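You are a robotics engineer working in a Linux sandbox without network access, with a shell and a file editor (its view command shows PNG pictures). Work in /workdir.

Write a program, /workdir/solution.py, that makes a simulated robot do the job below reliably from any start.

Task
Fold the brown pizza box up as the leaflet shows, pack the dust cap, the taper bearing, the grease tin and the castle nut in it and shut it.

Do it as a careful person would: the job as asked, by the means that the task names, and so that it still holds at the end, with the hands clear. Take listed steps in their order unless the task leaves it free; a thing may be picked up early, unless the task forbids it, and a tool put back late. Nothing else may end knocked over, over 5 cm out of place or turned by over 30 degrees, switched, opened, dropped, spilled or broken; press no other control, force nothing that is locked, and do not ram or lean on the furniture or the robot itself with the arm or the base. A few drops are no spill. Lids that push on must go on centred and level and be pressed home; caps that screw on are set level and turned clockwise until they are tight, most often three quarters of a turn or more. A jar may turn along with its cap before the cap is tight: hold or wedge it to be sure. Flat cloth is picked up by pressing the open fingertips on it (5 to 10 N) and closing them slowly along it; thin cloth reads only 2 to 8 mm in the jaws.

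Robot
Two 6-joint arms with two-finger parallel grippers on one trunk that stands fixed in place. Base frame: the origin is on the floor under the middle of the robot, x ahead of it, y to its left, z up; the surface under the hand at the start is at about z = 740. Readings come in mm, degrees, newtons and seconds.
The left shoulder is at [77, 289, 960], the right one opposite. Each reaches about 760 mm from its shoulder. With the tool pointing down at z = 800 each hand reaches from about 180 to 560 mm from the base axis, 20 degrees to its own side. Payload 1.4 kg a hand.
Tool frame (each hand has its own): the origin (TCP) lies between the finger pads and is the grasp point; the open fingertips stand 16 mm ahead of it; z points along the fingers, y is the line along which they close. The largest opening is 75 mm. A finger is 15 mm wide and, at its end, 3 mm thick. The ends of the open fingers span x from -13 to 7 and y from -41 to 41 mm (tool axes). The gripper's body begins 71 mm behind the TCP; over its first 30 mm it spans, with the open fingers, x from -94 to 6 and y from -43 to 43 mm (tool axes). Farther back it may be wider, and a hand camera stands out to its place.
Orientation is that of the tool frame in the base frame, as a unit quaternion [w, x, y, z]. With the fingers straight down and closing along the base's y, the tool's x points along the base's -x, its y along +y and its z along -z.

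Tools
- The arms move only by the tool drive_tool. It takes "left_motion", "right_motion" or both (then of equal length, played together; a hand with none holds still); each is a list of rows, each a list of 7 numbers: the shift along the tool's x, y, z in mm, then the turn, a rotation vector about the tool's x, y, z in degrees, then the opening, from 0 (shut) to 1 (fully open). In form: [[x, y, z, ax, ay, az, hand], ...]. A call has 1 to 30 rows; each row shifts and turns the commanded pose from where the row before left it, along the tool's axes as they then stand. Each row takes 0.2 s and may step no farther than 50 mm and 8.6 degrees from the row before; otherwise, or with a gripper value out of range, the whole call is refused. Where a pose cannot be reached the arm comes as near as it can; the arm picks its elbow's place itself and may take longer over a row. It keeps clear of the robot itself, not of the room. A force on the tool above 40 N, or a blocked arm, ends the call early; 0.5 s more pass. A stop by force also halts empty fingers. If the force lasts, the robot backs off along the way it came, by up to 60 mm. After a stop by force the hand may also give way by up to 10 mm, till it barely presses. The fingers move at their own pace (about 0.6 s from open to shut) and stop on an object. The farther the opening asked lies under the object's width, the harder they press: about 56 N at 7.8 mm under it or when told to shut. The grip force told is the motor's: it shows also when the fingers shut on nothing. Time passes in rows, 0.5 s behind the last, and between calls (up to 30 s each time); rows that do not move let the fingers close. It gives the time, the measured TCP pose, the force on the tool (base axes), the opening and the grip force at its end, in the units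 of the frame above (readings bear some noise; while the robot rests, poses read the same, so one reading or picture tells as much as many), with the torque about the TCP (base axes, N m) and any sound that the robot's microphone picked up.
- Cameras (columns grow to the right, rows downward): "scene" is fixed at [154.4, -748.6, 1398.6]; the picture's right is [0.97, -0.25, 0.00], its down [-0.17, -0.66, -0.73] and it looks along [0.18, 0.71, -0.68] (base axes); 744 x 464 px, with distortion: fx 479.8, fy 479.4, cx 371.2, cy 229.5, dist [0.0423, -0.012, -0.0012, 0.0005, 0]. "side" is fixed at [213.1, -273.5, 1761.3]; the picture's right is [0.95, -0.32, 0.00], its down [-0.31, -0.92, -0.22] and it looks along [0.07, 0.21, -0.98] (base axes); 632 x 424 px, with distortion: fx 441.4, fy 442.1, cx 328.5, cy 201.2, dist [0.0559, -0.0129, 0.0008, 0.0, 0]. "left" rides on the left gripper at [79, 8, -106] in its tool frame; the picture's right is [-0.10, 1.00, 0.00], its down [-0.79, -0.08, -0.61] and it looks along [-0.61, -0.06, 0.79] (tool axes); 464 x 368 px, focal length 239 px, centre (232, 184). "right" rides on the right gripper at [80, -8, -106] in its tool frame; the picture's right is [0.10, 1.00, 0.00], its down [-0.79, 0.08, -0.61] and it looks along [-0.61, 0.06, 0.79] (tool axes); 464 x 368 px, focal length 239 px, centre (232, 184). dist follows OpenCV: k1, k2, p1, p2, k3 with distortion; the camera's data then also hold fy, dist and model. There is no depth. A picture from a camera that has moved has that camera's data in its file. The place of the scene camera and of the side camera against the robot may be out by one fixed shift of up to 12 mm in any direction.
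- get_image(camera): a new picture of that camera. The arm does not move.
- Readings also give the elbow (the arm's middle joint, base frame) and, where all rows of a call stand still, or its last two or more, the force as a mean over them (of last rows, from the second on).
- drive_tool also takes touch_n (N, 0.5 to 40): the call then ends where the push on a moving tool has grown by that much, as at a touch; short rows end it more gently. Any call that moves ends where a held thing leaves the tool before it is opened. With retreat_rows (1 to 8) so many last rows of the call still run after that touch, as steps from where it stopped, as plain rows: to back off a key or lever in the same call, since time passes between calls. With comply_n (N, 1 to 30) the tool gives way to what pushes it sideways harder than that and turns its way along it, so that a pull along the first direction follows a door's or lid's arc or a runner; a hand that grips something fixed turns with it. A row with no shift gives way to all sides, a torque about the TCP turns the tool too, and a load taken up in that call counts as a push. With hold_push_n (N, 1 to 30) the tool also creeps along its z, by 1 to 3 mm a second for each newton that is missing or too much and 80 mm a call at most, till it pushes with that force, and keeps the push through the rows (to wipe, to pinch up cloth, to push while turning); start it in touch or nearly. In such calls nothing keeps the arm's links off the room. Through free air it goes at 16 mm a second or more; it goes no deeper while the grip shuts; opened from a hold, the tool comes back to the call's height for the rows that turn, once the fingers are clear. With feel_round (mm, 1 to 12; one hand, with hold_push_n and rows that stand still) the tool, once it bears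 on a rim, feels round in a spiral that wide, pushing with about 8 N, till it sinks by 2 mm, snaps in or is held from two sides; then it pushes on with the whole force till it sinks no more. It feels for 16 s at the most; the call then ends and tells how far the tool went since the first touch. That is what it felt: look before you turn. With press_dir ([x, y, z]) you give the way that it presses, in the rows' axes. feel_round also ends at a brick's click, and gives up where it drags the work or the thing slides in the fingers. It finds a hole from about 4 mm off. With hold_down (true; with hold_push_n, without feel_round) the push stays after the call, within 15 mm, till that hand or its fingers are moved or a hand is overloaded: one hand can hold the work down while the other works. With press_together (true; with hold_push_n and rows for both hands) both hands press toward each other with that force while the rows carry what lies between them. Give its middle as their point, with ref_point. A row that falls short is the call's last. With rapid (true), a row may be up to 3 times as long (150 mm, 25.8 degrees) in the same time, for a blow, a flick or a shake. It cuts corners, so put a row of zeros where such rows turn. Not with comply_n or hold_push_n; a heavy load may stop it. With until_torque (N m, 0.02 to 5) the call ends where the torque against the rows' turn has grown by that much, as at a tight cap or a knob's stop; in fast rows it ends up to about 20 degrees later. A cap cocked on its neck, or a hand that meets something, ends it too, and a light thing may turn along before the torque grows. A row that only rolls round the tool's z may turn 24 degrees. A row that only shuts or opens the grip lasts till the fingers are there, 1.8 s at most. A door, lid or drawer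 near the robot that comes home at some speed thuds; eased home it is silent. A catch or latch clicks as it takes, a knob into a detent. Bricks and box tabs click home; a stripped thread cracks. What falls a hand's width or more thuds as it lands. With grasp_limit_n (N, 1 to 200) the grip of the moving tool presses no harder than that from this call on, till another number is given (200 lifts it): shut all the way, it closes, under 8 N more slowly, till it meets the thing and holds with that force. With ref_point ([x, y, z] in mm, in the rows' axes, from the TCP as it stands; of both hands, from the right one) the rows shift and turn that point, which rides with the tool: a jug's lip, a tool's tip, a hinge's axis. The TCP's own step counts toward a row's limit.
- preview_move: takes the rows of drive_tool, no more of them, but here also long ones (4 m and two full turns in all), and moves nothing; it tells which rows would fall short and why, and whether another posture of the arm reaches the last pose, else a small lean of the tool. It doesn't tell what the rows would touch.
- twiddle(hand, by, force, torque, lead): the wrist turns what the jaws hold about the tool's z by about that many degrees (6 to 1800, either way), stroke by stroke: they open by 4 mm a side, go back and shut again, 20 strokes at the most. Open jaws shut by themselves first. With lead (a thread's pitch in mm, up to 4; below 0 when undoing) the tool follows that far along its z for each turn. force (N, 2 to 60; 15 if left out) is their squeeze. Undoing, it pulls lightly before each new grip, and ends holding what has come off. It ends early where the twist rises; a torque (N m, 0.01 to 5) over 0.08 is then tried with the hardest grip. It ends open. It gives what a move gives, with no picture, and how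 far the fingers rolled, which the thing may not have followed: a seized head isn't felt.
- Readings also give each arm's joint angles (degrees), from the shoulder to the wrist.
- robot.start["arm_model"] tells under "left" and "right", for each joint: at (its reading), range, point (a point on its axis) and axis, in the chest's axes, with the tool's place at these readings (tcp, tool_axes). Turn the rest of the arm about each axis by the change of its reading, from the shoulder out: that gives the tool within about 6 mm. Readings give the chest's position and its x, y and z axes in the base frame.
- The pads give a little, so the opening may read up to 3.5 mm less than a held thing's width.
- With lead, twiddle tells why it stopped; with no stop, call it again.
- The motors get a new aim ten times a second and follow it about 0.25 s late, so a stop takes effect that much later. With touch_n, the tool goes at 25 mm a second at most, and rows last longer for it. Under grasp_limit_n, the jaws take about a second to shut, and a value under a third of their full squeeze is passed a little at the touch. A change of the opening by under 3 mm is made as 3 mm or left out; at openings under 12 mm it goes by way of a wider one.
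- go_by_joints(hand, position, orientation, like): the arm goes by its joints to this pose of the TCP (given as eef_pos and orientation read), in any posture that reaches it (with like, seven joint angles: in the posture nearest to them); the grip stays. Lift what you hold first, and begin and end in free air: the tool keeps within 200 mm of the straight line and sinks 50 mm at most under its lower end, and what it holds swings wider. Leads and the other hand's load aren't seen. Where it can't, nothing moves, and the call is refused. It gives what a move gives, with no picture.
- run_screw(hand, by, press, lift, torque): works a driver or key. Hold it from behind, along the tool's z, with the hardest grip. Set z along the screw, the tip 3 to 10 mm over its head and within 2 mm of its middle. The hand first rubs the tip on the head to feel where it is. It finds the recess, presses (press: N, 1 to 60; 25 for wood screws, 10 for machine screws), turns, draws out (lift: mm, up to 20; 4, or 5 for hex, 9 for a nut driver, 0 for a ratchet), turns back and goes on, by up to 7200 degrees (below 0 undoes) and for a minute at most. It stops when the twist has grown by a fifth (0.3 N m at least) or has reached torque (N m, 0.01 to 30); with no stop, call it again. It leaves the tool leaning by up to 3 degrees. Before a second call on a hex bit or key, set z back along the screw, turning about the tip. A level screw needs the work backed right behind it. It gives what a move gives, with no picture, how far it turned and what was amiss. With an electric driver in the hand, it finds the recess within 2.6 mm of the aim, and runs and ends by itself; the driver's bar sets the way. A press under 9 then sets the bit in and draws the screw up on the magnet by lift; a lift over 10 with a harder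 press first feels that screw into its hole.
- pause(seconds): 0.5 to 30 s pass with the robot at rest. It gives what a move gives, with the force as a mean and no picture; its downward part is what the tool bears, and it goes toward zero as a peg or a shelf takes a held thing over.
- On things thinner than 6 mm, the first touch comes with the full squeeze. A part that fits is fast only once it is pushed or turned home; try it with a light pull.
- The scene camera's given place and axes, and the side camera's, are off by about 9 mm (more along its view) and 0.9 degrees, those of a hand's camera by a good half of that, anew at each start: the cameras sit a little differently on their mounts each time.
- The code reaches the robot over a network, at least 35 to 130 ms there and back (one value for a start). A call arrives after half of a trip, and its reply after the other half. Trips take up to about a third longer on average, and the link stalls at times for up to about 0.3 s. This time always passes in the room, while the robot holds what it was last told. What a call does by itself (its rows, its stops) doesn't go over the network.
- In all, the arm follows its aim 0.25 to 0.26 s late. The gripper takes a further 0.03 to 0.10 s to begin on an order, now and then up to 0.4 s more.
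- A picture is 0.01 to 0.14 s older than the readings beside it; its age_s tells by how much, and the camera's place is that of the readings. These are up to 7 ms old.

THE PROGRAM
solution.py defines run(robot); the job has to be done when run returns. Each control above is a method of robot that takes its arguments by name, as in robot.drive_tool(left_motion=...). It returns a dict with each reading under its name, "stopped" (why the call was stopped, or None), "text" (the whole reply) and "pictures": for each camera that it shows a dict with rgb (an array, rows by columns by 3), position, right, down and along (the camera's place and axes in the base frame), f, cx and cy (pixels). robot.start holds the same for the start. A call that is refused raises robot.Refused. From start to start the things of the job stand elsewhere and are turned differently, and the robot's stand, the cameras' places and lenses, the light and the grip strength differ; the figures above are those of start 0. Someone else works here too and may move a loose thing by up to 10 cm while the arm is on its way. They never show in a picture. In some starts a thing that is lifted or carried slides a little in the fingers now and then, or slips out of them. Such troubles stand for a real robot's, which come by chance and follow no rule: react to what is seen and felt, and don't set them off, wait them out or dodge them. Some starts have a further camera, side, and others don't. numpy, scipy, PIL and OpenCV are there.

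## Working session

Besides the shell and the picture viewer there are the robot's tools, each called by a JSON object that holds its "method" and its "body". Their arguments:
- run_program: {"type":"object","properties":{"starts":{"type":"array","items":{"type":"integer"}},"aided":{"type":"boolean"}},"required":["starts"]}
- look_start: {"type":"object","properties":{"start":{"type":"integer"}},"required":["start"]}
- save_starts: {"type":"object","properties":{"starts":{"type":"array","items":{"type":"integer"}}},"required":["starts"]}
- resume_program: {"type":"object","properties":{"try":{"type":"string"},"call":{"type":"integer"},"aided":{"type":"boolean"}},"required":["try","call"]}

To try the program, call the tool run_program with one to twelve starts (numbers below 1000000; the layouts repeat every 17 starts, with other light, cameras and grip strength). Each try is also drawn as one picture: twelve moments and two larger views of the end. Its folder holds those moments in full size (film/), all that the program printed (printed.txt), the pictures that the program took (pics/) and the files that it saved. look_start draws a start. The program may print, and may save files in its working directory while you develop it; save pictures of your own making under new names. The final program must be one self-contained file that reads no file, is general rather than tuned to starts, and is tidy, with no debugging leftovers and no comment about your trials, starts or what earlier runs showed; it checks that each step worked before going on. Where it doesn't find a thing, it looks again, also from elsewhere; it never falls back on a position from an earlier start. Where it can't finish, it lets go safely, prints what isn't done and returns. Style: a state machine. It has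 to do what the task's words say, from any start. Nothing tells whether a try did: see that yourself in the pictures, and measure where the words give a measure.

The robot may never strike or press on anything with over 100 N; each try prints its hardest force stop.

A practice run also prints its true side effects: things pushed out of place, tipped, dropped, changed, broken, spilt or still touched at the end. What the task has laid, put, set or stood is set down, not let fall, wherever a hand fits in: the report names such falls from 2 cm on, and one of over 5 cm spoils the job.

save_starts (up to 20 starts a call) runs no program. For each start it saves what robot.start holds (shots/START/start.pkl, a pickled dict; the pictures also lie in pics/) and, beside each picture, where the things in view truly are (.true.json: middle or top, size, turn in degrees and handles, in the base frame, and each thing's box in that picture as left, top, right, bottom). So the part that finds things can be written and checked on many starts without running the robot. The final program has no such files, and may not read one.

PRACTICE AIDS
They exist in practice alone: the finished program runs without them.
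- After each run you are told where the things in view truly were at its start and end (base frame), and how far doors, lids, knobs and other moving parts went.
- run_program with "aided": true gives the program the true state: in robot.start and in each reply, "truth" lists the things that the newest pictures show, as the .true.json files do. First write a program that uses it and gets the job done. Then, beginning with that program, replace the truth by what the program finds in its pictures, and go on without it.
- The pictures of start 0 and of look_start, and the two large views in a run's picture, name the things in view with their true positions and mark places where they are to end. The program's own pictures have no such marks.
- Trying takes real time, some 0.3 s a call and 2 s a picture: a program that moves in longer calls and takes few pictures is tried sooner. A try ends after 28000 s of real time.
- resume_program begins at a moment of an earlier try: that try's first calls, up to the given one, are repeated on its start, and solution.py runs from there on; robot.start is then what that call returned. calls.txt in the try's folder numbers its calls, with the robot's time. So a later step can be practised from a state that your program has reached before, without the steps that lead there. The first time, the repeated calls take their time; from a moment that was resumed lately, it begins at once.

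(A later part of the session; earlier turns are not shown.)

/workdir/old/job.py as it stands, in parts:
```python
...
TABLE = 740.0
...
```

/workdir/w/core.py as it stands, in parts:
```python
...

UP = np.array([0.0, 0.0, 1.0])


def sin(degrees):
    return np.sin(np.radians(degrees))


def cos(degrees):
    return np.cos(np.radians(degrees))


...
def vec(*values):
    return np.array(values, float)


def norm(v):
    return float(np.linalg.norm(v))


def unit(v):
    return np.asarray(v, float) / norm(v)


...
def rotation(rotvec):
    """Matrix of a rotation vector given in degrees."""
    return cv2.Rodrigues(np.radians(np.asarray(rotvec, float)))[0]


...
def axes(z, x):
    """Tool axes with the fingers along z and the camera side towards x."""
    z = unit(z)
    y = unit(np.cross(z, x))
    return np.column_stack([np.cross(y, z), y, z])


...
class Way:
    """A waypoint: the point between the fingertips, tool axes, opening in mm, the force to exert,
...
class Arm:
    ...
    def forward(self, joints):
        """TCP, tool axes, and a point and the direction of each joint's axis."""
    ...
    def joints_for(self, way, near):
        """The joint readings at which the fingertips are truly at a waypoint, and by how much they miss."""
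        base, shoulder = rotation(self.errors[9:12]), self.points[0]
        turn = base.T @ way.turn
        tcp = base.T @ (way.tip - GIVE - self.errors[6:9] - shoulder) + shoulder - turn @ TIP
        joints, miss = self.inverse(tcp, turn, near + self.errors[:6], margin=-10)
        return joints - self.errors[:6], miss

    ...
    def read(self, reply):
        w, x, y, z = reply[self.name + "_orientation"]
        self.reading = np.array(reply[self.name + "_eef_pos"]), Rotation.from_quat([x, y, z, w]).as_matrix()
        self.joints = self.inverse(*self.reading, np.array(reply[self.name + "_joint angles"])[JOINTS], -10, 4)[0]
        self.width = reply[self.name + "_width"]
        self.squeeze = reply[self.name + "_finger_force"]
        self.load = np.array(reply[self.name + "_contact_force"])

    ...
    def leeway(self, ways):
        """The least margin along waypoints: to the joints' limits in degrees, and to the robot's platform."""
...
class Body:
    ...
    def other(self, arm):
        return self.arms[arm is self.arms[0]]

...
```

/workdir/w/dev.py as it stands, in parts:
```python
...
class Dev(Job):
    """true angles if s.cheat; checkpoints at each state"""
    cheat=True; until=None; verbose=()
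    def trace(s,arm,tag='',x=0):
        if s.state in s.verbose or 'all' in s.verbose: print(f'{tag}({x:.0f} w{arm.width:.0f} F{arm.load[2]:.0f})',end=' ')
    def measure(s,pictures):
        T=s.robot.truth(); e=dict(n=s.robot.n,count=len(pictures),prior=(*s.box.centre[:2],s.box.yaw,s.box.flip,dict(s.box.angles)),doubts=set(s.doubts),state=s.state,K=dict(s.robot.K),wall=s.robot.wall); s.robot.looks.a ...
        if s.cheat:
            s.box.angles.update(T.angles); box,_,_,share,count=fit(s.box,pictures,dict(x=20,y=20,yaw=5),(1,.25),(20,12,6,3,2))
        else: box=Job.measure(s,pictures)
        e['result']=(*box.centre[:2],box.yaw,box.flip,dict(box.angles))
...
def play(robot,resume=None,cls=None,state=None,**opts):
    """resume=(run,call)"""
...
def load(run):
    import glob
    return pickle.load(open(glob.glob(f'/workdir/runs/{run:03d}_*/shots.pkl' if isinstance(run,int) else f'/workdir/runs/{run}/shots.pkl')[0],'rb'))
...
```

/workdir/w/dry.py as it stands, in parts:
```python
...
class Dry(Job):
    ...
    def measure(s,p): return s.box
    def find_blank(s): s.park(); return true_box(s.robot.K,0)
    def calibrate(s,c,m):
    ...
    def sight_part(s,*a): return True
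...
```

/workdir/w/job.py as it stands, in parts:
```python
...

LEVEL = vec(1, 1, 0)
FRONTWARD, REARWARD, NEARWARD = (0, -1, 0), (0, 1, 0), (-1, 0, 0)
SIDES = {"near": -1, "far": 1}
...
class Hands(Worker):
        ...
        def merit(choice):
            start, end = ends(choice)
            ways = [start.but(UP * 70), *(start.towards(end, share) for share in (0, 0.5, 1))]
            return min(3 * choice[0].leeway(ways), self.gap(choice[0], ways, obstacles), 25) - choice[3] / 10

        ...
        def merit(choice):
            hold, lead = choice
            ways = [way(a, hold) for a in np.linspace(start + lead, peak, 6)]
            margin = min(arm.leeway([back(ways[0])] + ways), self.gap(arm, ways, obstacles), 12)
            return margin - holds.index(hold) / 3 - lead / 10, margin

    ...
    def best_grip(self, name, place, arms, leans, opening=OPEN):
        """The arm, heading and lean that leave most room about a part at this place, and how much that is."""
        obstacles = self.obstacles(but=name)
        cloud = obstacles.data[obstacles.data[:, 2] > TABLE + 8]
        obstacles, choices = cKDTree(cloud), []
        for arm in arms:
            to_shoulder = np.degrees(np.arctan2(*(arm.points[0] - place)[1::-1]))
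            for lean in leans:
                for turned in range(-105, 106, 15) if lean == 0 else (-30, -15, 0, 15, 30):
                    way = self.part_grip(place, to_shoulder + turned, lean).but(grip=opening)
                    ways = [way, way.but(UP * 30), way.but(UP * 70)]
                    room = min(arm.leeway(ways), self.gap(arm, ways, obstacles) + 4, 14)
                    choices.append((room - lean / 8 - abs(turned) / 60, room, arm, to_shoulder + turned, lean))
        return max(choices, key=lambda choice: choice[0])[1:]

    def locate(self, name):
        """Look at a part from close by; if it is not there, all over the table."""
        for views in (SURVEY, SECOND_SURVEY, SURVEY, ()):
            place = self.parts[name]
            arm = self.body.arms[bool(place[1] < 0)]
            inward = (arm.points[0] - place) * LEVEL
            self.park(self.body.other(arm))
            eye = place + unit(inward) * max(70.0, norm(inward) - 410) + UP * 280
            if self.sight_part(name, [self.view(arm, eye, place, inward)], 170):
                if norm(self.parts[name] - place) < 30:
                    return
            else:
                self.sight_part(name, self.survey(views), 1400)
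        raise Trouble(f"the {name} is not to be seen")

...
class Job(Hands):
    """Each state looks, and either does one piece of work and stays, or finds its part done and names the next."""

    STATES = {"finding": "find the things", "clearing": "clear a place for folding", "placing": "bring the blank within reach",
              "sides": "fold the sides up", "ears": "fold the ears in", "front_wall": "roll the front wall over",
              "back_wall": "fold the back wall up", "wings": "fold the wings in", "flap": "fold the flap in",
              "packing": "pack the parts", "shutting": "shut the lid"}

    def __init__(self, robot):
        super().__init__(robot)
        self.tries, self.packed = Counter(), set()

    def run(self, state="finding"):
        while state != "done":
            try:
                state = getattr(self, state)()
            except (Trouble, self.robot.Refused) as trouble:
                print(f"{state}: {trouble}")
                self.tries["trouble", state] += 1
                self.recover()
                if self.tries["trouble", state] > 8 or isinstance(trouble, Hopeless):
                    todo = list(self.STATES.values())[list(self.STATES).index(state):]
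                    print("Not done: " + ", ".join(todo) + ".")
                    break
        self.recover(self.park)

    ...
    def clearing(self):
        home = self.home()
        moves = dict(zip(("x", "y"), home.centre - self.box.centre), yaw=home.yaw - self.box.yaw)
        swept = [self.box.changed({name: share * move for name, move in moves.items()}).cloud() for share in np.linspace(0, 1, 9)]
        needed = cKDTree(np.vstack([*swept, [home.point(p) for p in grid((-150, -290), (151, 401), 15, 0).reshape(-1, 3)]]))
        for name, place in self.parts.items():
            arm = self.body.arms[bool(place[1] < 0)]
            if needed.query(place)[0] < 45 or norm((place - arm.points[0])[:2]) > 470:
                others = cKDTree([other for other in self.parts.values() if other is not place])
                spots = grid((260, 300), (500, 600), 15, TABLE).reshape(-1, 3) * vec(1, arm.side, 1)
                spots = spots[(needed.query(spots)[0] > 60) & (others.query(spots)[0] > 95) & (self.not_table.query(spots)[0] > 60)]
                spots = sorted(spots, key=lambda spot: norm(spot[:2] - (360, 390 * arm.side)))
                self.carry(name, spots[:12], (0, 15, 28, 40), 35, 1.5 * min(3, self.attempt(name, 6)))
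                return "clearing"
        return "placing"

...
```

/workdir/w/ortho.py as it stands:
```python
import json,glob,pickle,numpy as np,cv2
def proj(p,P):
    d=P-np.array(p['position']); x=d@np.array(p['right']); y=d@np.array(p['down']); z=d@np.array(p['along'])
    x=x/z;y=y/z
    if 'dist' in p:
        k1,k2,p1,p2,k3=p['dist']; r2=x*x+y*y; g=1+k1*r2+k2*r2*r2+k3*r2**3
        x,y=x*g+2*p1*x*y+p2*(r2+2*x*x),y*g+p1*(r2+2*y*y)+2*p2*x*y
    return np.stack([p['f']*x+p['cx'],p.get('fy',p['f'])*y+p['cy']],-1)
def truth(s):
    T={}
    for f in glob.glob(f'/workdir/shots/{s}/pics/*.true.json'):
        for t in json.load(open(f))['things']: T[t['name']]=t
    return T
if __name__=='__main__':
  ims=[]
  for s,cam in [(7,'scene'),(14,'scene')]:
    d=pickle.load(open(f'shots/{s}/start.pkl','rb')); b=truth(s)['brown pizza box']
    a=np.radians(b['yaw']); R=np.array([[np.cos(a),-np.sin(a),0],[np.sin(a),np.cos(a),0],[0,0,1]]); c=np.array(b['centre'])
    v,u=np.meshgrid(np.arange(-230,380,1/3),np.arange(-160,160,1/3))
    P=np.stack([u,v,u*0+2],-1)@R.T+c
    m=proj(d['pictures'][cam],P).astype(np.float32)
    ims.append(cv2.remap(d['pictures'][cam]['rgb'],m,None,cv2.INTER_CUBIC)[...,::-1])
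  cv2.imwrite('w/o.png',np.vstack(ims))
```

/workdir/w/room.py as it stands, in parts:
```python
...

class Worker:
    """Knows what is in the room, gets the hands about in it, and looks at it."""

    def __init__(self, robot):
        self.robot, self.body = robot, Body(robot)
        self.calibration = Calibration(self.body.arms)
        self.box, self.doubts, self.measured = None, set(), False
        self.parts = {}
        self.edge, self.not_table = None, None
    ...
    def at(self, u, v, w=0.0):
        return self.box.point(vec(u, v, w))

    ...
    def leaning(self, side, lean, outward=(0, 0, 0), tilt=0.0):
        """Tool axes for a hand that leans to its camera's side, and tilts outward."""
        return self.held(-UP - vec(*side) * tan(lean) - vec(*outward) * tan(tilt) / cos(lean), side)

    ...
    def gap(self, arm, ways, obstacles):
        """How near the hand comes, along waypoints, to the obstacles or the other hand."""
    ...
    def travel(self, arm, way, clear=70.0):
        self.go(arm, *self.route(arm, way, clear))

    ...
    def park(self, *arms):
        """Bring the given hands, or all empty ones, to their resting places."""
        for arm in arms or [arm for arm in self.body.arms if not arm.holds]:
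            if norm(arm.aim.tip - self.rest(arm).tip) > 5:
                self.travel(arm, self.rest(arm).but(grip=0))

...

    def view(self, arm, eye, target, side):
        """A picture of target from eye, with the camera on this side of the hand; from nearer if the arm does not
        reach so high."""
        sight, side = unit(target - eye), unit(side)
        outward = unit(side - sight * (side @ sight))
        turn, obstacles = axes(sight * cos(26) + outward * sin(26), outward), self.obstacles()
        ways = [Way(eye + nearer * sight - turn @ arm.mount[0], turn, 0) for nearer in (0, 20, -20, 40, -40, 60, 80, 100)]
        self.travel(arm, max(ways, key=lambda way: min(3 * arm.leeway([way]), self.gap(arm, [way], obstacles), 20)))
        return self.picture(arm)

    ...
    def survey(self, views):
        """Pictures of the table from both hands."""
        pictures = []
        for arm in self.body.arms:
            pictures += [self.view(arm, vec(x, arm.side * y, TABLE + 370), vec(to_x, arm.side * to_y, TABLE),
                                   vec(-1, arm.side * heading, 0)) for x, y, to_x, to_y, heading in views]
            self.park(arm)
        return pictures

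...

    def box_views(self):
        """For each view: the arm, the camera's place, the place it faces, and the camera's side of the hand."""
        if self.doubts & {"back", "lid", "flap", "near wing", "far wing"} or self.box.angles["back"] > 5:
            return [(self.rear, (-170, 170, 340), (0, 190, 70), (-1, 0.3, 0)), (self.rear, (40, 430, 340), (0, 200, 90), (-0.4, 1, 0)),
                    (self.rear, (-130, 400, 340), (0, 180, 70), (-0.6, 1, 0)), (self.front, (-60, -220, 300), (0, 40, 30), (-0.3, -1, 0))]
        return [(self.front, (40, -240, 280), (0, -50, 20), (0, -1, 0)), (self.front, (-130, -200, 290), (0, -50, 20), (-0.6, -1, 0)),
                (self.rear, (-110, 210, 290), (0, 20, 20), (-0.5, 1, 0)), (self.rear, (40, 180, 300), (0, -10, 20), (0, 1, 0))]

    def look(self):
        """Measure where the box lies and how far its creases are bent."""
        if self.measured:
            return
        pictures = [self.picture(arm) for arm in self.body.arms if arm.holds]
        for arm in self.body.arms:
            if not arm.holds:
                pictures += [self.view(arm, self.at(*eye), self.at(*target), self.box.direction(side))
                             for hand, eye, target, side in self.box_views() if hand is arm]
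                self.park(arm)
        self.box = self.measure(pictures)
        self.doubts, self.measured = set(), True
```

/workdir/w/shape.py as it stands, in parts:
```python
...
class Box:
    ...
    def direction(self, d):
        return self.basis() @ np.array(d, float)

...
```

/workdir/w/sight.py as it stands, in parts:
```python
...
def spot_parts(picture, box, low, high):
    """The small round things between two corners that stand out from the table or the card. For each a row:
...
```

```bash
cd /workdir; python3 - <<'E'
s=open('w/room.py').read()
a=s.index('    def view(self'); b=s.index('    def find_blank')
s=s[:a]+'''    def view(self, arm, target, *choices):
        """A picture of target. Each choice is a place for the camera and the side of the hand that it is on; the first
        is taken for which there is room, or else one somewhat nearer or farther."""
        ways, obstacles = [], self.obstacles()
        for nearer in (0, 20, -20, 40, -40, 60, 80, 100):
            for eye, side in choices:
                sight = unit(target - eye)
                outward = unit(side - sight * (side @ sight))
                turn = axes(sight * cos(26) + outward * sin(26), outward)
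                ways.append(Way(eye + nearer * sight - turn @ arm.mount[0], turn, 0))
        self.travel(arm, first_best(ways, lambda way: min(3 * arm.leeway([way]), self.gap(arm, [way], obstacles)), 20))
        return self.picture(arm)

'''+s[b:]
s=s.replace('''self.view(arm, vec(x, arm.side * y, TABLE + 370), vec(to_x, arm.side * to_y, TABLE),
                                   vec(-1, arm.side * heading, 0)) for x, y, to_x, to_y, heading in views]''','''self.view(arm, vec(to_x, arm.side * to_y, TABLE),
                                   (vec(x, arm.side * y, TABLE + 370), vec(-1, arm.side * heading, 0)))
                         for x, y, to_x, to_y, heading in views]''')
s=s.replace("self.view(arm, self.at(*eye), self.at(*target), self.box.direction(side))","self.view(arm, self.at(*target), (self.at(*eye), self.box.direction(side)))")
s=s.replace('''class Worker:''','''def first_best(choices, merit, enough):
    """The first choice whose merit is enough, or else the best."""
    best = None
    for choice in choices:
        value = merit(choice)
        if value >= enough:
            return choice
        best = (value, choice) if best is None or value > best[0] else best
    return best[1]


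class Worker:''')
open('w/room.py','w').write(s)
s=open('w/job.py').read()
s=s.replace('''            inward = (arm.points[0] - place) * LEVEL
            self.park(self.body.other(arm))
            eye = place + unit(inward) * max(70.0, norm(inward) - 410) + UP * 280
            if self.sight_part(name, [self.view(arm, eye, place, inward)], 170):''','''            sides = [rotation(UP * turned) @ unit((arm.points[0] - place) * LEVEL) for turned in (0, 45, -45, 85, -85)]
            self.park(self.body.other(arm))
            picture = self.view(arm, place, *[(place + far * side + UP * high, side)
                                              for far, high in ((80, 270), (140, 270), (210, 290), (280, 310)) for side in sides])
            if self.sight_part(name, [picture], 170):''')
open('w/job.py','w').write(s)
E
python3 w/dry.py 7
```

```text
placing: the left hand finds no free way to [441. -12. 866.]
['placing', 'square_up', 'look', 'view', 'travel', 'route', 'expect']
7 t 150 calls 62 pics 15 cpu 5 {} ['dust cap', 'taper bearing', 'grease tin', 'castle nut']
```

```bash
cd /workdir; cat > /tmp/s.py <<'E'
import sys; sys.path.insert(0,'/workdir/w')
from job import *
import pickle
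class R: start=pickle.load(open('/workdir/shots/7/start.pkl','rb'))
j=Job(R); j.box=Box(400,-59,0,1)
def way(arm,eye,target,side=None):
    sight=unit(target-eye); side=-sight*LEVEL if side is None else side; o=unit(side-sight*(side@sight)); turn=axes(sight*cos(26)+o*sin(26),o); return Way(eye-turn@arm.mount[0],turn,0)
for arm,t,vs in((j.front,(0,-40,20),range(-300,-100,60)),(j.rear,(0,10,20),range(120,330,60)),(j.rear,(0,200,80),range(200,500,70))):
    print(arm.name,t,'u=-200..100')
    for v in vs:
        print(f'{v:5d}',' | '.join(' '.join(f'{max(-9,min(30,arm.leeway([way(arm,j.at(u,v,w),j.at(*t))]))):3.0f}' for u in range(-200,101,50)) for w in(230,280,340)))
E
python3 /tmp/s.py
```

```text
right (0, -40, 20) u=-200..100
 -300  30  30  30  30  27  18   5 |  29  29  27  24  19  12   2 |  15  15  13  11   7   1  -7
 -240  30  30  30  30  30  25  10 |  30  30  30  27  22  17   9 |  18  17  15  12   9   5  -1
 -180  30  30  30  30  30  28  11 |  30  30  28  23  21  19  13 |  19  16  11   8   7   7   4
 -120  30  30  30  25  25  29   3 |  30  28  20  12  14  22   4 |  17  11   3  -4  -0  11   5
left (0, 10, 20) u=-200..100
  120  30  30  29  17  12  15  10 |  30  23  12  -1  -6   2   1 |  13   4  -9  -9  -9  -9  -9
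  180  30  30  30  30  28  22  13 |  30  30  26  20  14  10   3 |  19  14   8   1  -4  -7  -9
  240  30  30  30  30  30  26  14 |  30  30  30  28  22  15   5 |  23  20  16  11   6  -0  -9
  300  30  30  30  30  30  25  13 |  30  30  30  30  24  15   4 |  23  22  19  14   9   2  -9
left (0, 200, 80) u=-200..100
  200  30  30  30  15  30  -9  -9 |  30  29  19   2  30  -9  -9 |  17  12   2  -9  30  -9  -9
  270  30  30  30  30  29  20  -7 |  30  30  25  16  18  21  -5 |  20  15   7  -1   4  13  -4
  340  30  30  30  30  30  23   2 |  30  30  30  27  22  17   5 |  21  19  15  11   9   7   0
  410  30  30  30  30  27  15  -1 |  30  30  30  25  19  10  -1 |  17  17  15  11   7   1  -8
  480  28  30  28  23  14   3  -9 |  19  21  19  15   9  -0  -9 |   8   9   8   5  -0  -8  -9/workdir/w/core.py:36: RuntimeWarning: invalid value encountered in divide
  return np.asarray(v, float) / norm(v)
```

```bash
cd /workdir; python3 - <<'E'
s=open('w/room.py').read()
a=s.index('    def box_views'); b=s.index('    def look')
s=s[:a]+'''    def box_views(self):
        """For each view: the arm, the camera's place, and the place it faces."""
        if self.doubts & {"back", "lid", "flap", "near wing", "far wing"} or self.box.angles["back"] > 5:
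            return [(self.rear, (-190, 200, 320), (0, 200, 80)), (self.rear, (-130, 410, 320), (0, 190, 80)),
                    (self.rear, (30, 420, 310), (0, 200, 90)), (self.front, (-80, -220, 300), (0, 40, 30))]
        return [(self.front, (40, -240, 280), (0, -50, 20)), (self.front, (-130, -200, 290), (0, -50, 20)),
                (self.rear, (-110, 220, 290), (0, 20, 20)), (self.rear, (40, 240, 270), (0, 0, 20))]

'''+s[b:]
s=s.replace("(self.at(*eye), self.box.direction(side)))","(self.at(*eye), self.at(*eye[:2]) - self.at(*target[:2])))").replace("for hand, eye, target, side in self.box_views()","for hand, eye, target in self.box_views()")
open('w/room.py','w').write(s)
E
python3 w/dry.py 7
```

```text
7 t 1079 calls 396 pics 90 cpu 30 {'view gap': -12, 'park gap': -12} ['dust cap', 'taper bearing', 'grease tin', 'castle nut']
```

```bash
cd /workdir; export OMP_NUM_THREADS=1 OPENBLAS_NUM_THREADS=1; (python3 w/dry.py 0 1 2 3 4 5 6 8 > /tmp/d1.txt 2>&1 &) ; python3 w/dry.py 9 10 11 12 13 14 15 16 > /tmp/d2.txt 2>&1; sleep 20; cat /tmp/d1.txt /tmp/d2.txt | sed "s/'//g; s/dust cap/cap/; s/taper bearing/bea/; s/grease tin/tin/; s/castle nut/nut/"
```

```text
0 t 1086 calls 390 pics 89 cpu 29 {pick lee: 0, put lee: 0, view gap: -13, park gap: -13} [bea, tin, nut]
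placing: the left hand finds no free way to [533. 163. 847.]
[placing, square_up, look, view, travel, route, expect]
1 t 134 calls 56 pics 14 cpu 4 {} [cap, bea, nut]
clearing: there is no room to take the cap
[clearing, carry, pick, expect]
2 t 92 calls 37 pics 11 cpu 3 {} [cap]
placing: the right hand finds no free way to [ 560. -176.  834.]
[placing, square_up, look, view, travel, route, expect]
3 t 167 calls 66 pics 16 cpu 8 {park lee: -46108} [cap, bea, tin, nut]
4 t 1097 calls 397 pics 90 cpu 29 {} [cap, bea, tin, nut]
5 t 1101 calls 391 pics 89 cpu 30 {view gap: -14, park gap: -14} [cap, bea, nut]
6 t 1073 calls 386 pics 88 cpu 28 {view lee: 1, view gap: -14, park gap: -14} [bea, tin]
8 t 1098 calls 391 pics 89 cpu 29 {} [cap, bea, nut]
9 t 1081 calls 390 pics 89 cpu 28 {} [cap, bea, nut]
clearing: there is no room to take the bea
[clearing, carry, pick, expect]
10 t 90 calls 37 pics 11 cpu 3 {} [bea]
11 t 1100 calls 396 pics 90 cpu 30 {} [cap, bea, tin, nut]
12 t 1084 calls 388 pics 89 cpu 29 {park lee: 0} [cap, bea, nut]
13 t 1081 calls 391 pics 89 cpu 28 {park lee: 0, pick gap: 1, view gap: -12, park gap: -12} [cap, tin, nut]
14 t 1084 calls 396 pics 90 cpu 30 {view gap: -13, park gap: -13} [cap, bea, tin, nut]
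15 t 1094 calls 391 pics 89 cpu 29 {} [cap, bea, tin]
16 t 1058 calls 384 pics 88 cpu 30 {view gap: -13, park gap: -13} [bea, nut]
```

```bash
cd /workdir; export OMP_NUM_THREADS=1 OPENBLAS_NUM_THREADS=1; python3 - <<'E'
s=open('w/room.py').read()
s=s.replace('''        for nearer in (0, 20, -20, 40, -40, 60, 80, 100):
            for eye, side in choices:
                sight = unit(target - eye)
''','''        for nearer, inward in ((0, 0), (20, 0), (-25, 0), (0, 40), (45, 0), (0, 80), (45, 80), (0, 140), (45, 140), (45, 200)):
            for eye, side in choices:
                eye = eye + inward * unit((arm.points[0] - eye) * LEVEL)
                sight = unit(target - eye)
''')
open('w/room.py','w').write(s)
s=open('w/job.py').read()
s=s.replace("LEVEL = vec(1, 1, 0)\n","").replace("room - lean / 8","room - abs(lean) / 8").replace("(0, 15, 28, 40), 35","(0, 15, -15, 28, -25, 40), 35")
open('w/job.py','w').write(s)
s=open('w/core.py').read()
s=s.replace("UP = np.array([0.0, 0.0, 1.0])\n","UP = np.array([0.0, 0.0, 1.0])\nLEVEL = np.array([1.0, 1.0, 0.0])\n")
open('w/core.py','w').write(s)
s=open('w/dry.py').read()
s=s.replace("            if g<2:","            if (g<-5 or l<-3) and os.environ.get('V'): print(who,[x.function for x in inspect.stack(0)][3:8],g,l,arm.name,arm.aim.tip,p[-1].tip,arm.aim_joints,[round(j.gap(arm,[w],cKDTree(j.wall))) for w in p])\n            if g<2:")
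open('w/dry.py','w').write(s)
E
(V=1 python3 w/dry.py 3 2 > /tmp/d1.txt 2>&1 &) ; V=1 python3 w/dry.py 7 10 > /tmp/d2.txt 2>&1; sleep 8; cat /tmp/d1.txt /tmp/d2.txt | cut -c1-330
```

```text
3 t 1101 calls 395 pics 90 cpu 35 {} ['dust cap', 'taper bearing', 'grease tin', 'castle nut']
2 t 1074 calls 390 pics 89 cpu 28 {} ['dust cap', 'taper bearing', 'castle nut']
7 t 1076 calls 395 pics 90 cpu 30 {} ['dust cap', 'taper bearing', 'grease tin', 'castle nut']
10 t 1078 calls 391 pics 89 cpu 29 {} ['taper bearing', 'grease tin', 'castle nut']
```

```bash
cd /workdir; sed -i 's/if self.tries\["trouble", state\] > 8 or/if self.tries["trouble", state] > self.PATIENCE or/; s/^    STATES = {"finding"/    PATIENCE = 8\n    STATES = {"finding"/' w/job.py; sed -i "s/cheat=True; until=None; verbose=()/cheat=True; until=None; verbose=(); PATIENCE=2/" w/dev.py
cat > solution.py <<'E'
import sys; sys.path.insert(0,'/workdir/w')
from dev import *
def run(robot): play(robot,verbose=('all',))
E
```

```text
(no output)
```

{"method": "run_program", "body": {"starts": [7], "aided": true}}

```text
start 7: the program ran to its end; ended at 518 s after 314 calls; force stops 0; side effects: none; picture: runs/066_start7/film.png
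truly, at the start (base frame, mm): brown pizza box middle [433.0, -53.0, 741.0], turned 0.0 degrees; dust cap middle [291.0, -372.0, 749.0], turned -15.0 degrees; brown pizza box inside top [433.0, -51.0, 743.0], turned 0.0 degrees; taper bearing middle [398.0, -391.0, 749.0], turned -2.0 degrees; grease tin middle [548.0, 400.0, 749.0], turned -127.0 degrees; castle nut middle [306.0, 323.0, 749.0], turned 110.0 degrees; brown pizza box left front ear middle [323.0, -167.0, 741.0], turned to -0.0 degrees (shut 90.0, open 0.0); brown pizza box wall top middle [433.0, -196.0, 741.0], turned to -0.0 degrees (shut 90.0, open 0.0); brown pizza box front wall middle [433.0, -168.0, 741.0], turned to -0.0 degrees (shut 90.0, open 0.0); brown pizza box inner wall middle [432.0, -225.0, 741.0], turned to -0.0 degrees (shut 90.0, open 0.0); brown pizza box left side middle [323.0, -52.0, 741.0], turned to 0.0 degrees (shut 90.0, open 0.0); brown pizza box left back ear middle [324.0, 62.0, 741.0], turned to 0.0 degrees (shut 90.0, open 0.0); brown pizza box right front ear middle [542.0, -168.0, 741.0], turned to -0.0 degrees (shut 90.0, open 0.0); brown pizza box left lid wing middle [335.0, 175.0, 741.0], turned to 0.0 degrees (shut 90.0, open 0.0); brown pizza box back wall middle [434.0, 62.0, 741.0], turned to -0.0 degrees (shut 90.0, open 0.0); brown pizza box right side middle [543.0, -53.0, 741.0], turned to 0.0 degrees (shut 90.0, open 0.0)
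truly, at the end (base frame, mm): brown pizza box middle [433.0, -53.0, 741.0], turned 0.0 degrees; dust cap middle [300.0, -424.0, 749.0], turned 6.0 degrees; brown pizza box inside top [433.0, -51.0, 743.0], turned 0.0 degrees; taper bearing middle [398.0, -391.0, 749.0], turned -2.0 degrees; grease tin middle [366.0, 402.0, 750.0], turned -15.0 degrees; castle nut middle [306.0, 323.0, 749.0], turned 110.0 degrees; brown pizza box lid flap middle [434.0, 276.0, 741.0], turned to 0.0 degrees (shut 90.0, open 0.0); brown pizza box left lid wing middle [335.0, 175.0, 741.0], turned to 0.0 degrees (shut 90.0, open 0.0); brown pizza box left front ear middle [323.0, -167.0, 741.0], turned to -0.0 degrees (shut 90.0, open 0.0); brown pizza box inner wall middle [432.0, -225.0, 741.0], turned to -0.0 degrees (shut 90.0, open 0.0); brown pizza box wall top middle [433.0, -196.0, 741.0], turned to -0.0 degrees (shut 90.0, open 0.0); brown pizza box lid middle [434.0, 172.0, 741.0], turned to 0.0 degrees (shut 90.0, open 0.0); brown pizza box front wall middle [433.0, -168.0, 741.0], turned to -0.0 degrees (shut 90.0, open 0.0); brown pizza box left back ear middle [324.0, 62.0, 741.0], turned to 0.0 degrees (shut 90.0, open 0.0); brown pizza box left side middle [323.0, -52.0, 741.0], turned to 0.0 degrees (shut 90.0, open 0.0); brown pizza box right lid wing middle [533.0, 174.0, 741.0], turned to 0.0 degrees (shut 90.0, open 0.0)
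truly, parts that move: brown pizza box left front ear turns from 90 (shut) to 0 (open) degrees: -0 at the start, -0 to -0 on the way, -0 at the end; brown pizza box wall top turns from 90 (shut) to 0 (open) degrees: -0 at the start, -0 to -0 on the way, -0 at the end; brown pizza box front wall turns from 90 (shut) to 0 (open) degrees: -0 at the start, -0 to -0 on the way, -0 at the end; brown pizza box inner wall turns from 90 (shut) to 0 (open) degrees: -0 at the start, -0 to -0 on the way, -0 at the end; brown pizza box left side turns from 90 (shut) to 0 (open) degrees: 0 at the start, 0 to 0 on the way, 0 at the end; brown pizza box left back ear turns from 90 (shut) to 0 (open) degrees: 0 at the start, 0 to 0 on the way, 0 at the end; brown pizza box right front ear turns from 90 (shut) to 0 (open) degrees: -0 at the start, -0 to -0 on the way, -0 at the end; brown pizza box left lid wing turns from 90 (shut) to 0 (open) degrees: 0 at the start, 0 to 0 on the way, 0 at the end

#0 finding t0 cal20 edge 182 foot 624 cap-3,1 bea-1,1 tin1,1 nut-2,-2 
#69 clearing t113 tin-10,-1 pick0(1 w54 F3) to[-68. 454.]h-162(14 w54 F-3) put(2 w54 F1) cap-8,-4 pick0(-0 w50 F0) to[-133. -371.]h155(14 w50 F-3) put(2 w50 F2) clearing: the taper bearing is not to be seen
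clearing: the taper bearing is not to be seen
clearing: the taper bearing is not to be seen
Not done: clear a place for folding, bring the blank within reach, fold the sides up, fold the ears in, roll the front wall over, fold the back wall up, fold the wings in, fold the flap in, pack the parts, shut the lid.

end #314 t518 cpu47
```

```bash
cd /workdir; cat > /tmp/m.py <<'E'
import sys; sys.path.insert(0,'/workdir/w')
from dev import *
np.set_printoptions(precision=2)
D=load(66); S=[e for e in D['shots'] if e['tag']=='part']
ims=[]
for e in S[:3]+S[13:14]:
    P=picture(D,e); box=Box(*e['box']); im=e['shot']['rgb'][...,::-1].copy()
    print(e['n'],P.eye,np.array(spot_parts(P,box,(130,-640),(780,640))))
    im[P.open<.5]//=2; ims.append(im)
cv2.imwrite('/workdir/w/o.png',np.vstack([np.hstack(ims[:2]),np.hstack(ims[2:])]))
E
python3 /tmp/m.py
```

```text
71 [ 351.51  365.03 1041.15] [[553.27 403.83   0.23   1.71   0.42   0.12]]
79 [ 234.1  -348.   1011.59] [[ 302.57 -372.88    0.44    0.43   -0.02    0.03]]
86 [ 352.61 -425.59 1009.66] [[ 324.22 -418.44    0.6     0.45   -0.01    0.01]]
110 [ 349.82 -425.29 1014.49] [[ 322.79 -421.67    0.72    0.45   -0.01    0.01]]
```

View /workdir/w/o.png

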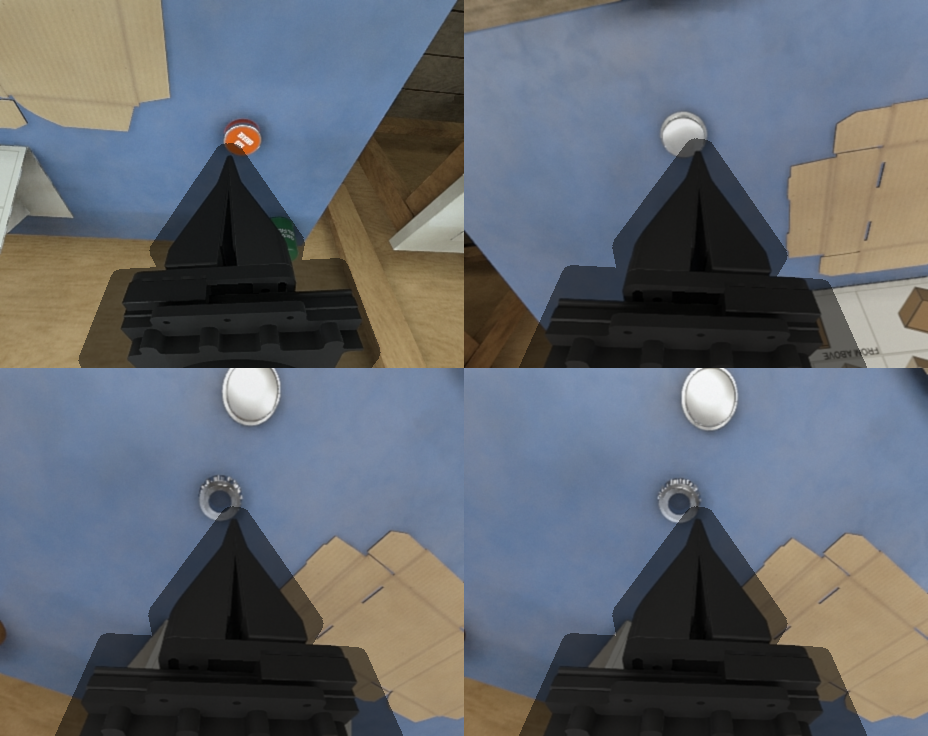

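```bash
cd /workdir; export OMP_NUM_THREADS=1 OPENBLAS_NUM_THREADS=1; python3 - <<'E'
s=open('w/room.py').read()
s=s.replace('''    def view(self, arm, target, *choices):
        """A picture of target. Each choice is a place for the camera and the side of the hand that it is on; the first
        is taken for which there is room, or else one somewhat nearer or farther."""''','''    def view(self, arm, target, *choices, aside=26):
        """A picture of target, which lies aside degrees off the fingers' direction. Each choice is a place for the
        camera and the side of the hand that it is on; the first is taken for which there is room, or one near it."""''')
s=s.replace("axes(sight * cos(26) + outward * sin(26), outward)","axes(sight * cos(aside) + outward * sin(aside), outward)")
open('w/room.py','w').write(s)
s=open('w/job.py').read()
s=s.replace('''for far, high in ((80, 270), (140, 270), (210, 290), (280, 310)) for side in sides])''','''for far, high in ((70, 270), (130, 270), (200, 290), (270, 310)) for side in sides], aside=16)''')
open('w/job.py','w').write(s)
E
python3 w/dry.py 7
cat > solution.py <<'E'
import sys; sys.path.insert(0,'/workdir/w')
from dev import *
def run(robot): play(robot,resume=(66,69),verbose=('all',))
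E
head -c 600 runs/066_start7/calls.txt; sed -n 68,72p runs/066_start7/calls.txt | cut -c1-100
```

```text
7 t 1080 calls 395 pics 90 cpu 30 {} ['dust cap', 'taper bearing', 'grease tin', 'castle nut']
1 3.0 s drive_tool
2 5.2 s drive_tool
3 5.3 s get_image
4 5.4 s get_image
5 9.8 s drive_tool
6 9.9 s get_image
7 12.0 s drive_tool
8 12.1 s get_image
9 14.6 s drive_tool
10 14.7 s get_image
11 16.5 s drive_tool
12 16.6 s get_image
13 20.0 s drive_tool
14 20.1 s get_image
15 23.4 s drive_tool
16 23.6 s get_image
17 28.1 s drive_tool
18 28.2 s get_image
19 31.2 s drive_tool
20 31.3 s get_image
21 34.8 s drive_tool
22 39.5 s drive_tool
23 39.6 s get_image
24 43.2 s drive_tool
25 43.4 s get_image
26 46.4 s drive_tool
27 46.5 s get_image
28 48.5 s drive_tool
29 48.6 s get_image
30 52.7 s drive_tool68 110.9 s get_image
69 113.0 s drive_tool
70 117.8 s drive_tool
71 117.9 s get_image
72 124.2 s drive_tool
```

{"method": "resume_program", "body": {"try": "066_start7", "call": 69, "aided": true}}

```text
start 7: the program ran to its end; ended at 1288 s after 508 calls; force stops 1, the hardest at 54 N; side effects: none; picture: runs/067_start7/film.png
truly, at the start (base frame, mm): brown pizza box middle [433.0, -53.0, 741.0], turned 0.0 degrees; dust cap middle [291.0, -372.0, 749.0], turned -15.0 degrees; brown pizza box inside top [433.0, -51.0, 743.0], turned 0.0 degrees; taper bearing middle [398.0, -391.0, 749.0], turned -2.0 degrees; grease tin middle [548.0, 400.0, 749.0], turned -127.0 degrees; castle nut middle [306.0, 323.0, 749.0], turned 110.0 degrees; brown pizza box left front ear middle [323.0, -167.0, 741.0], turned to -0.0 degrees (shut 90.0, open 0.0); brown pizza box wall top middle [433.0, -196.0, 741.0], turned to -0.0 degrees (shut 90.0, open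 0.0); brown pizza box front wall middle [433.0, -168.0, 741.0], turned to -0.0 degrees (shut 90.0, open 0.0); brown pizza box inner wall middle [432.0, -225.0, 741.0], turned to -0.0 degrees (shut 90.0, open 0.0); brown pizza box left side middle [323.0, -52.0, 741.0], turned to 0.0 degrees (shut 90.0, open 0.0); brown pizza box left back ear middle [324.0, 62.0, 741.0], turned to 0.0 degrees (shut 90.0, open 0.0); brown pizza box right front ear middle [542.0, -168.0, 741.0], turned to -0.0 degrees (shut 90.0, open 0.0); brown pizza box left lid wing middle [335.0, 175.0, 741.0], turned to 0.0 degrees (shut 90.0, open 0.0); brown pizza box back wall middle [434.0, 62.0, 741.0], turned to -0.0 degrees (shut 90.0, open 0.0); brown pizza box right side middle [543.0, -53.0, 741.0], turned to 0.0 degrees (shut 90.0, open 0.0)
truly, at the end (base frame, mm): brown pizza box middle [371.0, -67.0, 741.0], turned -2.0 degrees; dust cap middle [397.0, -98.0, 752.0], turned 128.0 degrees; brown pizza box inside top [371.0, -66.0, 743.0], turned -2.0 degrees; taper bearing middle [337.0, -94.0, 752.0], turned 48.0 degrees; grease tin middle [404.0, -31.0, 753.0], turned 91.0 degrees; castle nut middle [341.0, -29.0, 752.0], turned 42.0 degrees; brown pizza box wall top middle [367.0, -153.0, 793.0], turned to 89.6 degrees (shut 90.0, open 0.0); brown pizza box left front ear middle [312.0, -151.0, 767.0], turned to 89.6 degrees (shut 90.0, open 0.0); brown pizza box front wall middle [367.0, -156.0, 767.0], turned to 89.4 degrees (shut 90.0, open 0.0); brown pizza box inner wall middle [367.0, -149.0, 767.0], turned to 89.6 degrees (shut 90.0, open 0.0); brown pizza box lid flap middle [367.0, -145.0, 765.0], turned to 85.2 degrees (shut 90.0, open 0.0); brown pizza box right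 front ear middle [422.0, -155.0, 767.0], turned to 89.6 degrees (shut 90.0, open 0.0); brown pizza box left side middle [287.0, -64.0, 767.0], turned to 90.0 degrees (shut 90.0, open 0.0); brown pizza box left lid wing middle [292.0, -59.0, 769.0], turned to 90.6 degrees (shut 90.0, open 0.0); brown pizza box lid middle [371.0, -60.0, 789.0], turned to 94.6 degrees (shut 90.0, open 0.0); brown pizza box left back ear middle [319.0, 21.0, 767.0], turned to 89.5 degrees (shut 90.0, open 0.0)
truly, parts that move: brown pizza box left front ear turns from 90 (shut) to 0 (open) degrees: -0 at the start, -72.3 to 148.8 on the way, 89.6 at the end; brown pizza box wall top turns from 90 (shut) to 0 (open) degrees: -0 at the start, -0 to 98.2 on the way, 89.6 at the end; brown pizza box front wall turns from 90 (shut) to 0 (open) degrees: -0 at the start, -0.1 to 90.6 on the way, 89.4 at the end; brown pizza box inner wall turns from 90 (shut) to 0 (open) degrees: -0 at the start, -0 to 100.8 on the way, 89.6 at the end; brown pizza box left side turns from 90 (shut) to 0 (open) degrees: 0 at the start, 0 to 159 on the way, 90 at the end; brown pizza box left back ear turns from 90 (shut) to 0 (open) degrees: 0 at the start, -72.3 to 152.3 on the way, 89.5 at the end; brown pizza box right front ear turns from 90 (shut) to 0 (open) degrees: -0 at the start, -75.1 to 151.5 on the way, 89.6 at the end; brown pizza box left lid wing turns from 90 (shut) to 0 (open) degrees: 0 at the start, 0 to 157.2 on the way, 90.6 at the end
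8. -371.]h162(14 w48 F-4) put(1 w48 F2) nut-1,-2 pick0(1 w29 F-0) to[-173.  454.]h-109(14 w29 F-3) put(2 w29 F1) 
#99 placing t177 [109 452 -49 0 e1,-0,-0.1] [125 393 -58 -1 e1,-2,-0.0] [142 384 -56 -1 e1,-1,-0.2] cal40 
#185 sides t347 closed(14 w67 F15) r(8 w20 F11) [200 382 -57 -1 e0,-0,0.7 N6] peak(161 w37 F11) [236 387 -58 1 e1,-0,0.4 N93 nf-39 nb-39] heave(38 w2 F-2) [257 388 -57 1 e1,0,-0.2 F15] peak(160 w37 F16) [293 387 -58 1 e1,-0,0.7 F94 ff-40 fb-40] 
#293 ears t556 grip((30, 38, 0, 1), 12)(12 w2 F0) peak(0 w2 F-1) grip((30, 30, 24, -1), 24)(6 w2 F1) >the right forearm leant on something, up to 15 N >the right forearm leant on something, up to 12 N peak(0 w2 F5) >the right forearm leant on something, up to 12 N [321 387 -60 1 e0,-2,0.6 N92 nf86 F91 ff88] grip((30, 38, 0, 1), 0)(12 w2 F1) peak(0 w2 F1) grip((30, 38, 0, 1), 0)(12 w2 F-1) peak(0 w2 F0) grip((30, 30, 12, -1), 0)(12 w2 F-0) peak(0 w2 F1) [356 388 -60 1 e1,-2,0.5 N91 nb88 F90 fb87] 
#356 front_wall t761 heave(38 w2 F-0) [377 390 -60 1 e1,-1,0.5 W14 T1 I-0] [-1. -3. -3.](0 w0 F-2) [-2. -0. -1.](0 w37 F-1) [-1. -2.  1.](0 w44 F4) [-2.  3.  2.](0 w41 F1) [-1.  5.  2.](0 w38 F6) [-1.  4.  3.](0 w35 F7) [-2.  4.  4.](0 w24 F7) pinch(0 w19 F-2) >heard: click, click rock(0 w19 F20) seat(0 w59 F25) 
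#396 back_wall t860 [406 390 -61 1 e1,-1,0.4 W89 T90 I90 nf90] lid(0 w0 F2) [426 398 -62 22 e1,0,0.2 B38 L14 fl1] 
#426 wings t925 grip((129, 31, 16, -1), 0)(12 w2 F1) peak(0 w2 F-0) [441 398 -61 22 e1,1,-0.1 B37 L14 fl-6 fw91] grip((129, 31, 16, -1), 12)(12 w2 F1) peak(0 w2 F2) [456 399 -62 22 e1,0,-0.1 B38 L12 fl-1 nw92] 
#456 flap t1007 [465 391 -63 -2 e1,-1,-0.0] grip((-10, 20, 70, -1), 0)(12 w2 F1) peak(0 w2 F1) [479 392 -61 -2 e2,-0,0.8 B9 L13 fl63] 
#480 packing t1056 cap2,-1 packing: stopped in row 1 (right hand): the force on the tool passed its limit at 54 N (the readings are from after the stop); the commanded pose is now the measured one
[495 391 -59 -2 e1,2,0.7] cap2,0 pick0(-0 w50 F12) to[ 33. -31.]h-60(14 w50 F-2) put(2 w50 F9) bea4,1 pick0(0 w48 F9) to[-33. -31.]h-145(14 w48 F-2) put(2 w48 F9) tin-1,1 pick0(-0 w53 F-0) to[33. 35.]h48(14 w53 F-4) put(6 w53 F2) nut-3,-0 pick0(-0 w29 F-0) to[-33.  35.]h133(14 w29 F-3) put(6 w29 F-0) 
#529 shutting t1181 [539 392 -59 -2 e2,1,0.7] lid[-2. -0.  4.](0 w0 F2) backed(0 w37 F2) tuck(0 w27 F2) in(0 w27 F8) down(0 w29 F28) [563 392 -65 -2 e2,0,-0.1 B88 L90 fl89] pressed(47 w51 F6) [577 392 -65 -2 e2,-0,-0.3 B88 L95 fl85] 
end #577 t1288 cpu46
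```

```bash
cd /workdir
sed -n 479,490p runs/067_start7/calls.txt | cut -c1-200; ls runs/067_start7 runs/067_start7/pics | head -12; cat > /tmp/m.py <<'E'
import sys; sys.path.insert(0,'/workdir/w')
from dev import *
D=load(67)
a=Arm(D['start'],'right'); print(a.points,a.limits,a.zero,a.tcp)
for e in D['shots']:
    if 478<e['n']<500 and e['cam']=='right':
        a.errors=e['errors']['right']; a.read(e['reply']); print(e['n'],a.joints,a.now.tip,a.load,a.forward(a.joints+a.errors[:6])[2][1:4].round(),e['reply']['right_elbow'])
print(a.errors)
E
python3 /tmp/m.py
```

```text
479 1053.8 s drive_tool
480 1055.6 s drive_tool
481 1058.8 s drive_tool
482 1059.0 s get_image
483 1061.5 s drive_tool
484 1065.1 s drive_tool
485 1068.3 s drive_tool
486 1071.2 s drive_tool
487 1071.3 s get_image
488 1074.6 s drive_tool
489 1074.7 s get_image
490 1076.7 s drive_tool
runs/067_start7:
calls.txt
film
film.png
pics
printed.txt
shots.pkl
solution.py

runs/067_start7/pics:
089_left.json
089_left.png
[[  60.  -300.1  919.2]
 [  79.1 -294.1  960.1]
 [ 145.2 -273.6 1214.8]
 [ 385.2 -199.  1192.7]
 [ 422.5 -187.4 1118.5]
 [ 384.6 -199.1 1083.5]] [[-148.  173.]
 [ -88.  118.]
 [   2.  175.]
 [ -88.   88.]
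 [   2.  178.]
 [-118.  118.]] [17.3 15.2 93.6 71.5 89.9 17.1] [ 339.8 -199.2  952.7]
482 [-24.3  20.3 100.3  67.4  90.    3. ] [ 330.7 -417.9  883.8] [ 4.5 -2.  -0.4] [[  78. -308.  960.]
 [ 163. -346. 1207.]
 [ 383. -444. 1132.]] [162.0, -346.1, 1208.0]
494 [ 21.9   2.3 106.5  65.4  75.1 -44.9] [ 332.1 -165.7  945. ] [-4.5 -1.3 -3. ] [[  79. -292.  960.]
 [  89. -288. 1224.]
 [ 322. -193. 1199.]] [88.0, -289.0, 1223.9]
497 [-24.6  20.6 100.8  67.3  89.7   2.2] [ 327.9 -418.3  880.6] [-3.   1.1  0.7] [[  78. -308.  960.]
 [ 164. -347. 1207.]
 [ 382. -446. 1128.]] [163.1, -347.1, 1206.9]
499 [-18.4  19.6 102.4  67.   89.8   2.3] [ 333.2 -386.3  879.9] [ 4.2 -1.2  0.6] [[  79. -306.  960.]
 [ 164. -334. 1208.]
 [ 391. -408. 1127.]] [162.9, -334.1, 1209.1]
[ 0.3  0.3  0.3 -6.7  0.3 -1.9 -5.1  3.  -0.1 -0.4 -0.7  0.3 -4.7 -0.2 -3.  -0.1  0.  -0.1]
```

```bash
cd /workdir; grep -n "leant" -r runs/067_start7/calls.txt | head; cat > /tmp/m.py <<'E'
import sys; sys.path.insert(0,'/workdir/w')
from dev import *
D=load(67); keep=pickle.loads(D['points'][293])[0]; j=Job.__new__(Job); j.__dict__.update(keep); L,R=j.body.arms
print(j.box.centre,j.box.yaw)
L.aim=Way(j.at(0,125,3),j.leaning((0,1,0),30),70); L.aim_joints=L.joints_for(L.aim,L.aim_joints*vec(1,1,1,1,1,0))[0]
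print('L',L.aim_joints,L.forward(L.aim_joints+L.errors[:6])[2][2:].round())
q=R.aim_joints*vec(1,1,1,1,1,0)
for a in(-15,20,60,100,130,153):
    crease=j.box.direction(UP); along=j.box.direction(vec(0,-1,0)*cos(a)+vec(1,0,0)*sin(a)); lean=24
    w=Way(j.at(-83,-86,1.5)+30*crease+30*along,axes(-crease*cos(lean)-along*sin(lean),-(along*cos(lean)-crease*sin(lean))),0)
    q=R.joints_for(w,q)[0]; print(a,q.round(),R.forward(q+R.errors[:6])[2][2:].round().tolist(),round(j.gap(R,[w],cKDTree(j.wall))))
E
python3 /tmp/m.py; ls runs/067_start7/film; python3 - <<'E'
import pickle,cv2,glob
d=pickle.load(open('/workdir/shots/7/start.pkl','rb'))
cv2.imwrite('/workdir/w/o.png',d['pictures']['scene']['rgb'][...,::-1])
E
```

```text
[387.4 -57.7 740. ] 0.858009148448645
L [ 28.9  35.  115.2  16.7  62.  -54.9] [[ 212.  216. 1175.]
 [ 363.  133.  990.]
 [ 413.  105.  929.]
 [ 379.  106.  888.]]
-15 [  3.  16. 150.  13.  66. 111.] [[153.0, -295.0, 1214.0], [267.0, -290.0, 988.0], [315.0, -287.0, 920.0], [279.0, -275.0, 883.0]] 99
20 [  3.  31. 124.  40.  67.  73.] [[217.0, -292.0, 1185.0], [373.0, -284.0, 987.0], [401.0, -282.0, 908.0], [357.0, -271.0, 882.0]] 99
60 [12. 47. 95. 64. 74. 41.] [[268.0, -256.0, 1141.0], [461.0, -215.0, 983.0], [474.0, -212.0, 900.0], [424.0, -213.0, 881.0]] 99
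100 [24. 57. 76. 78. 84. 14.] [[280.0, -201.0, 1104.0], [481.0, -110.0, 981.0], [486.0, -108.0, 898.0], [439.0, -125.0, 882.0]] 90
130 [34. 58. 73. 79. 92. -4.] [[262.0, -163.0, 1100.0], [446.0, -38.0, 982.0], [451.0, -35.0, 898.0], [410.0, -64.0, 883.0]] 33
153 [ 41.  54.  80.  75.  98. -19.] [[235.0, -144.0, 1114.0], [397.0, -1.0, 984.0], [403.0, 4.0, 900.0], [369.0, -33.0, 883.0]] 5
00_0s.png
01_43s.png
02_94s.png
03_138s.png
04_197s.png
05_310s.png
06_431s.png
07_662s.png
08_780s.png
09_913s.png
10_1130s.png
11_1288s.png
```

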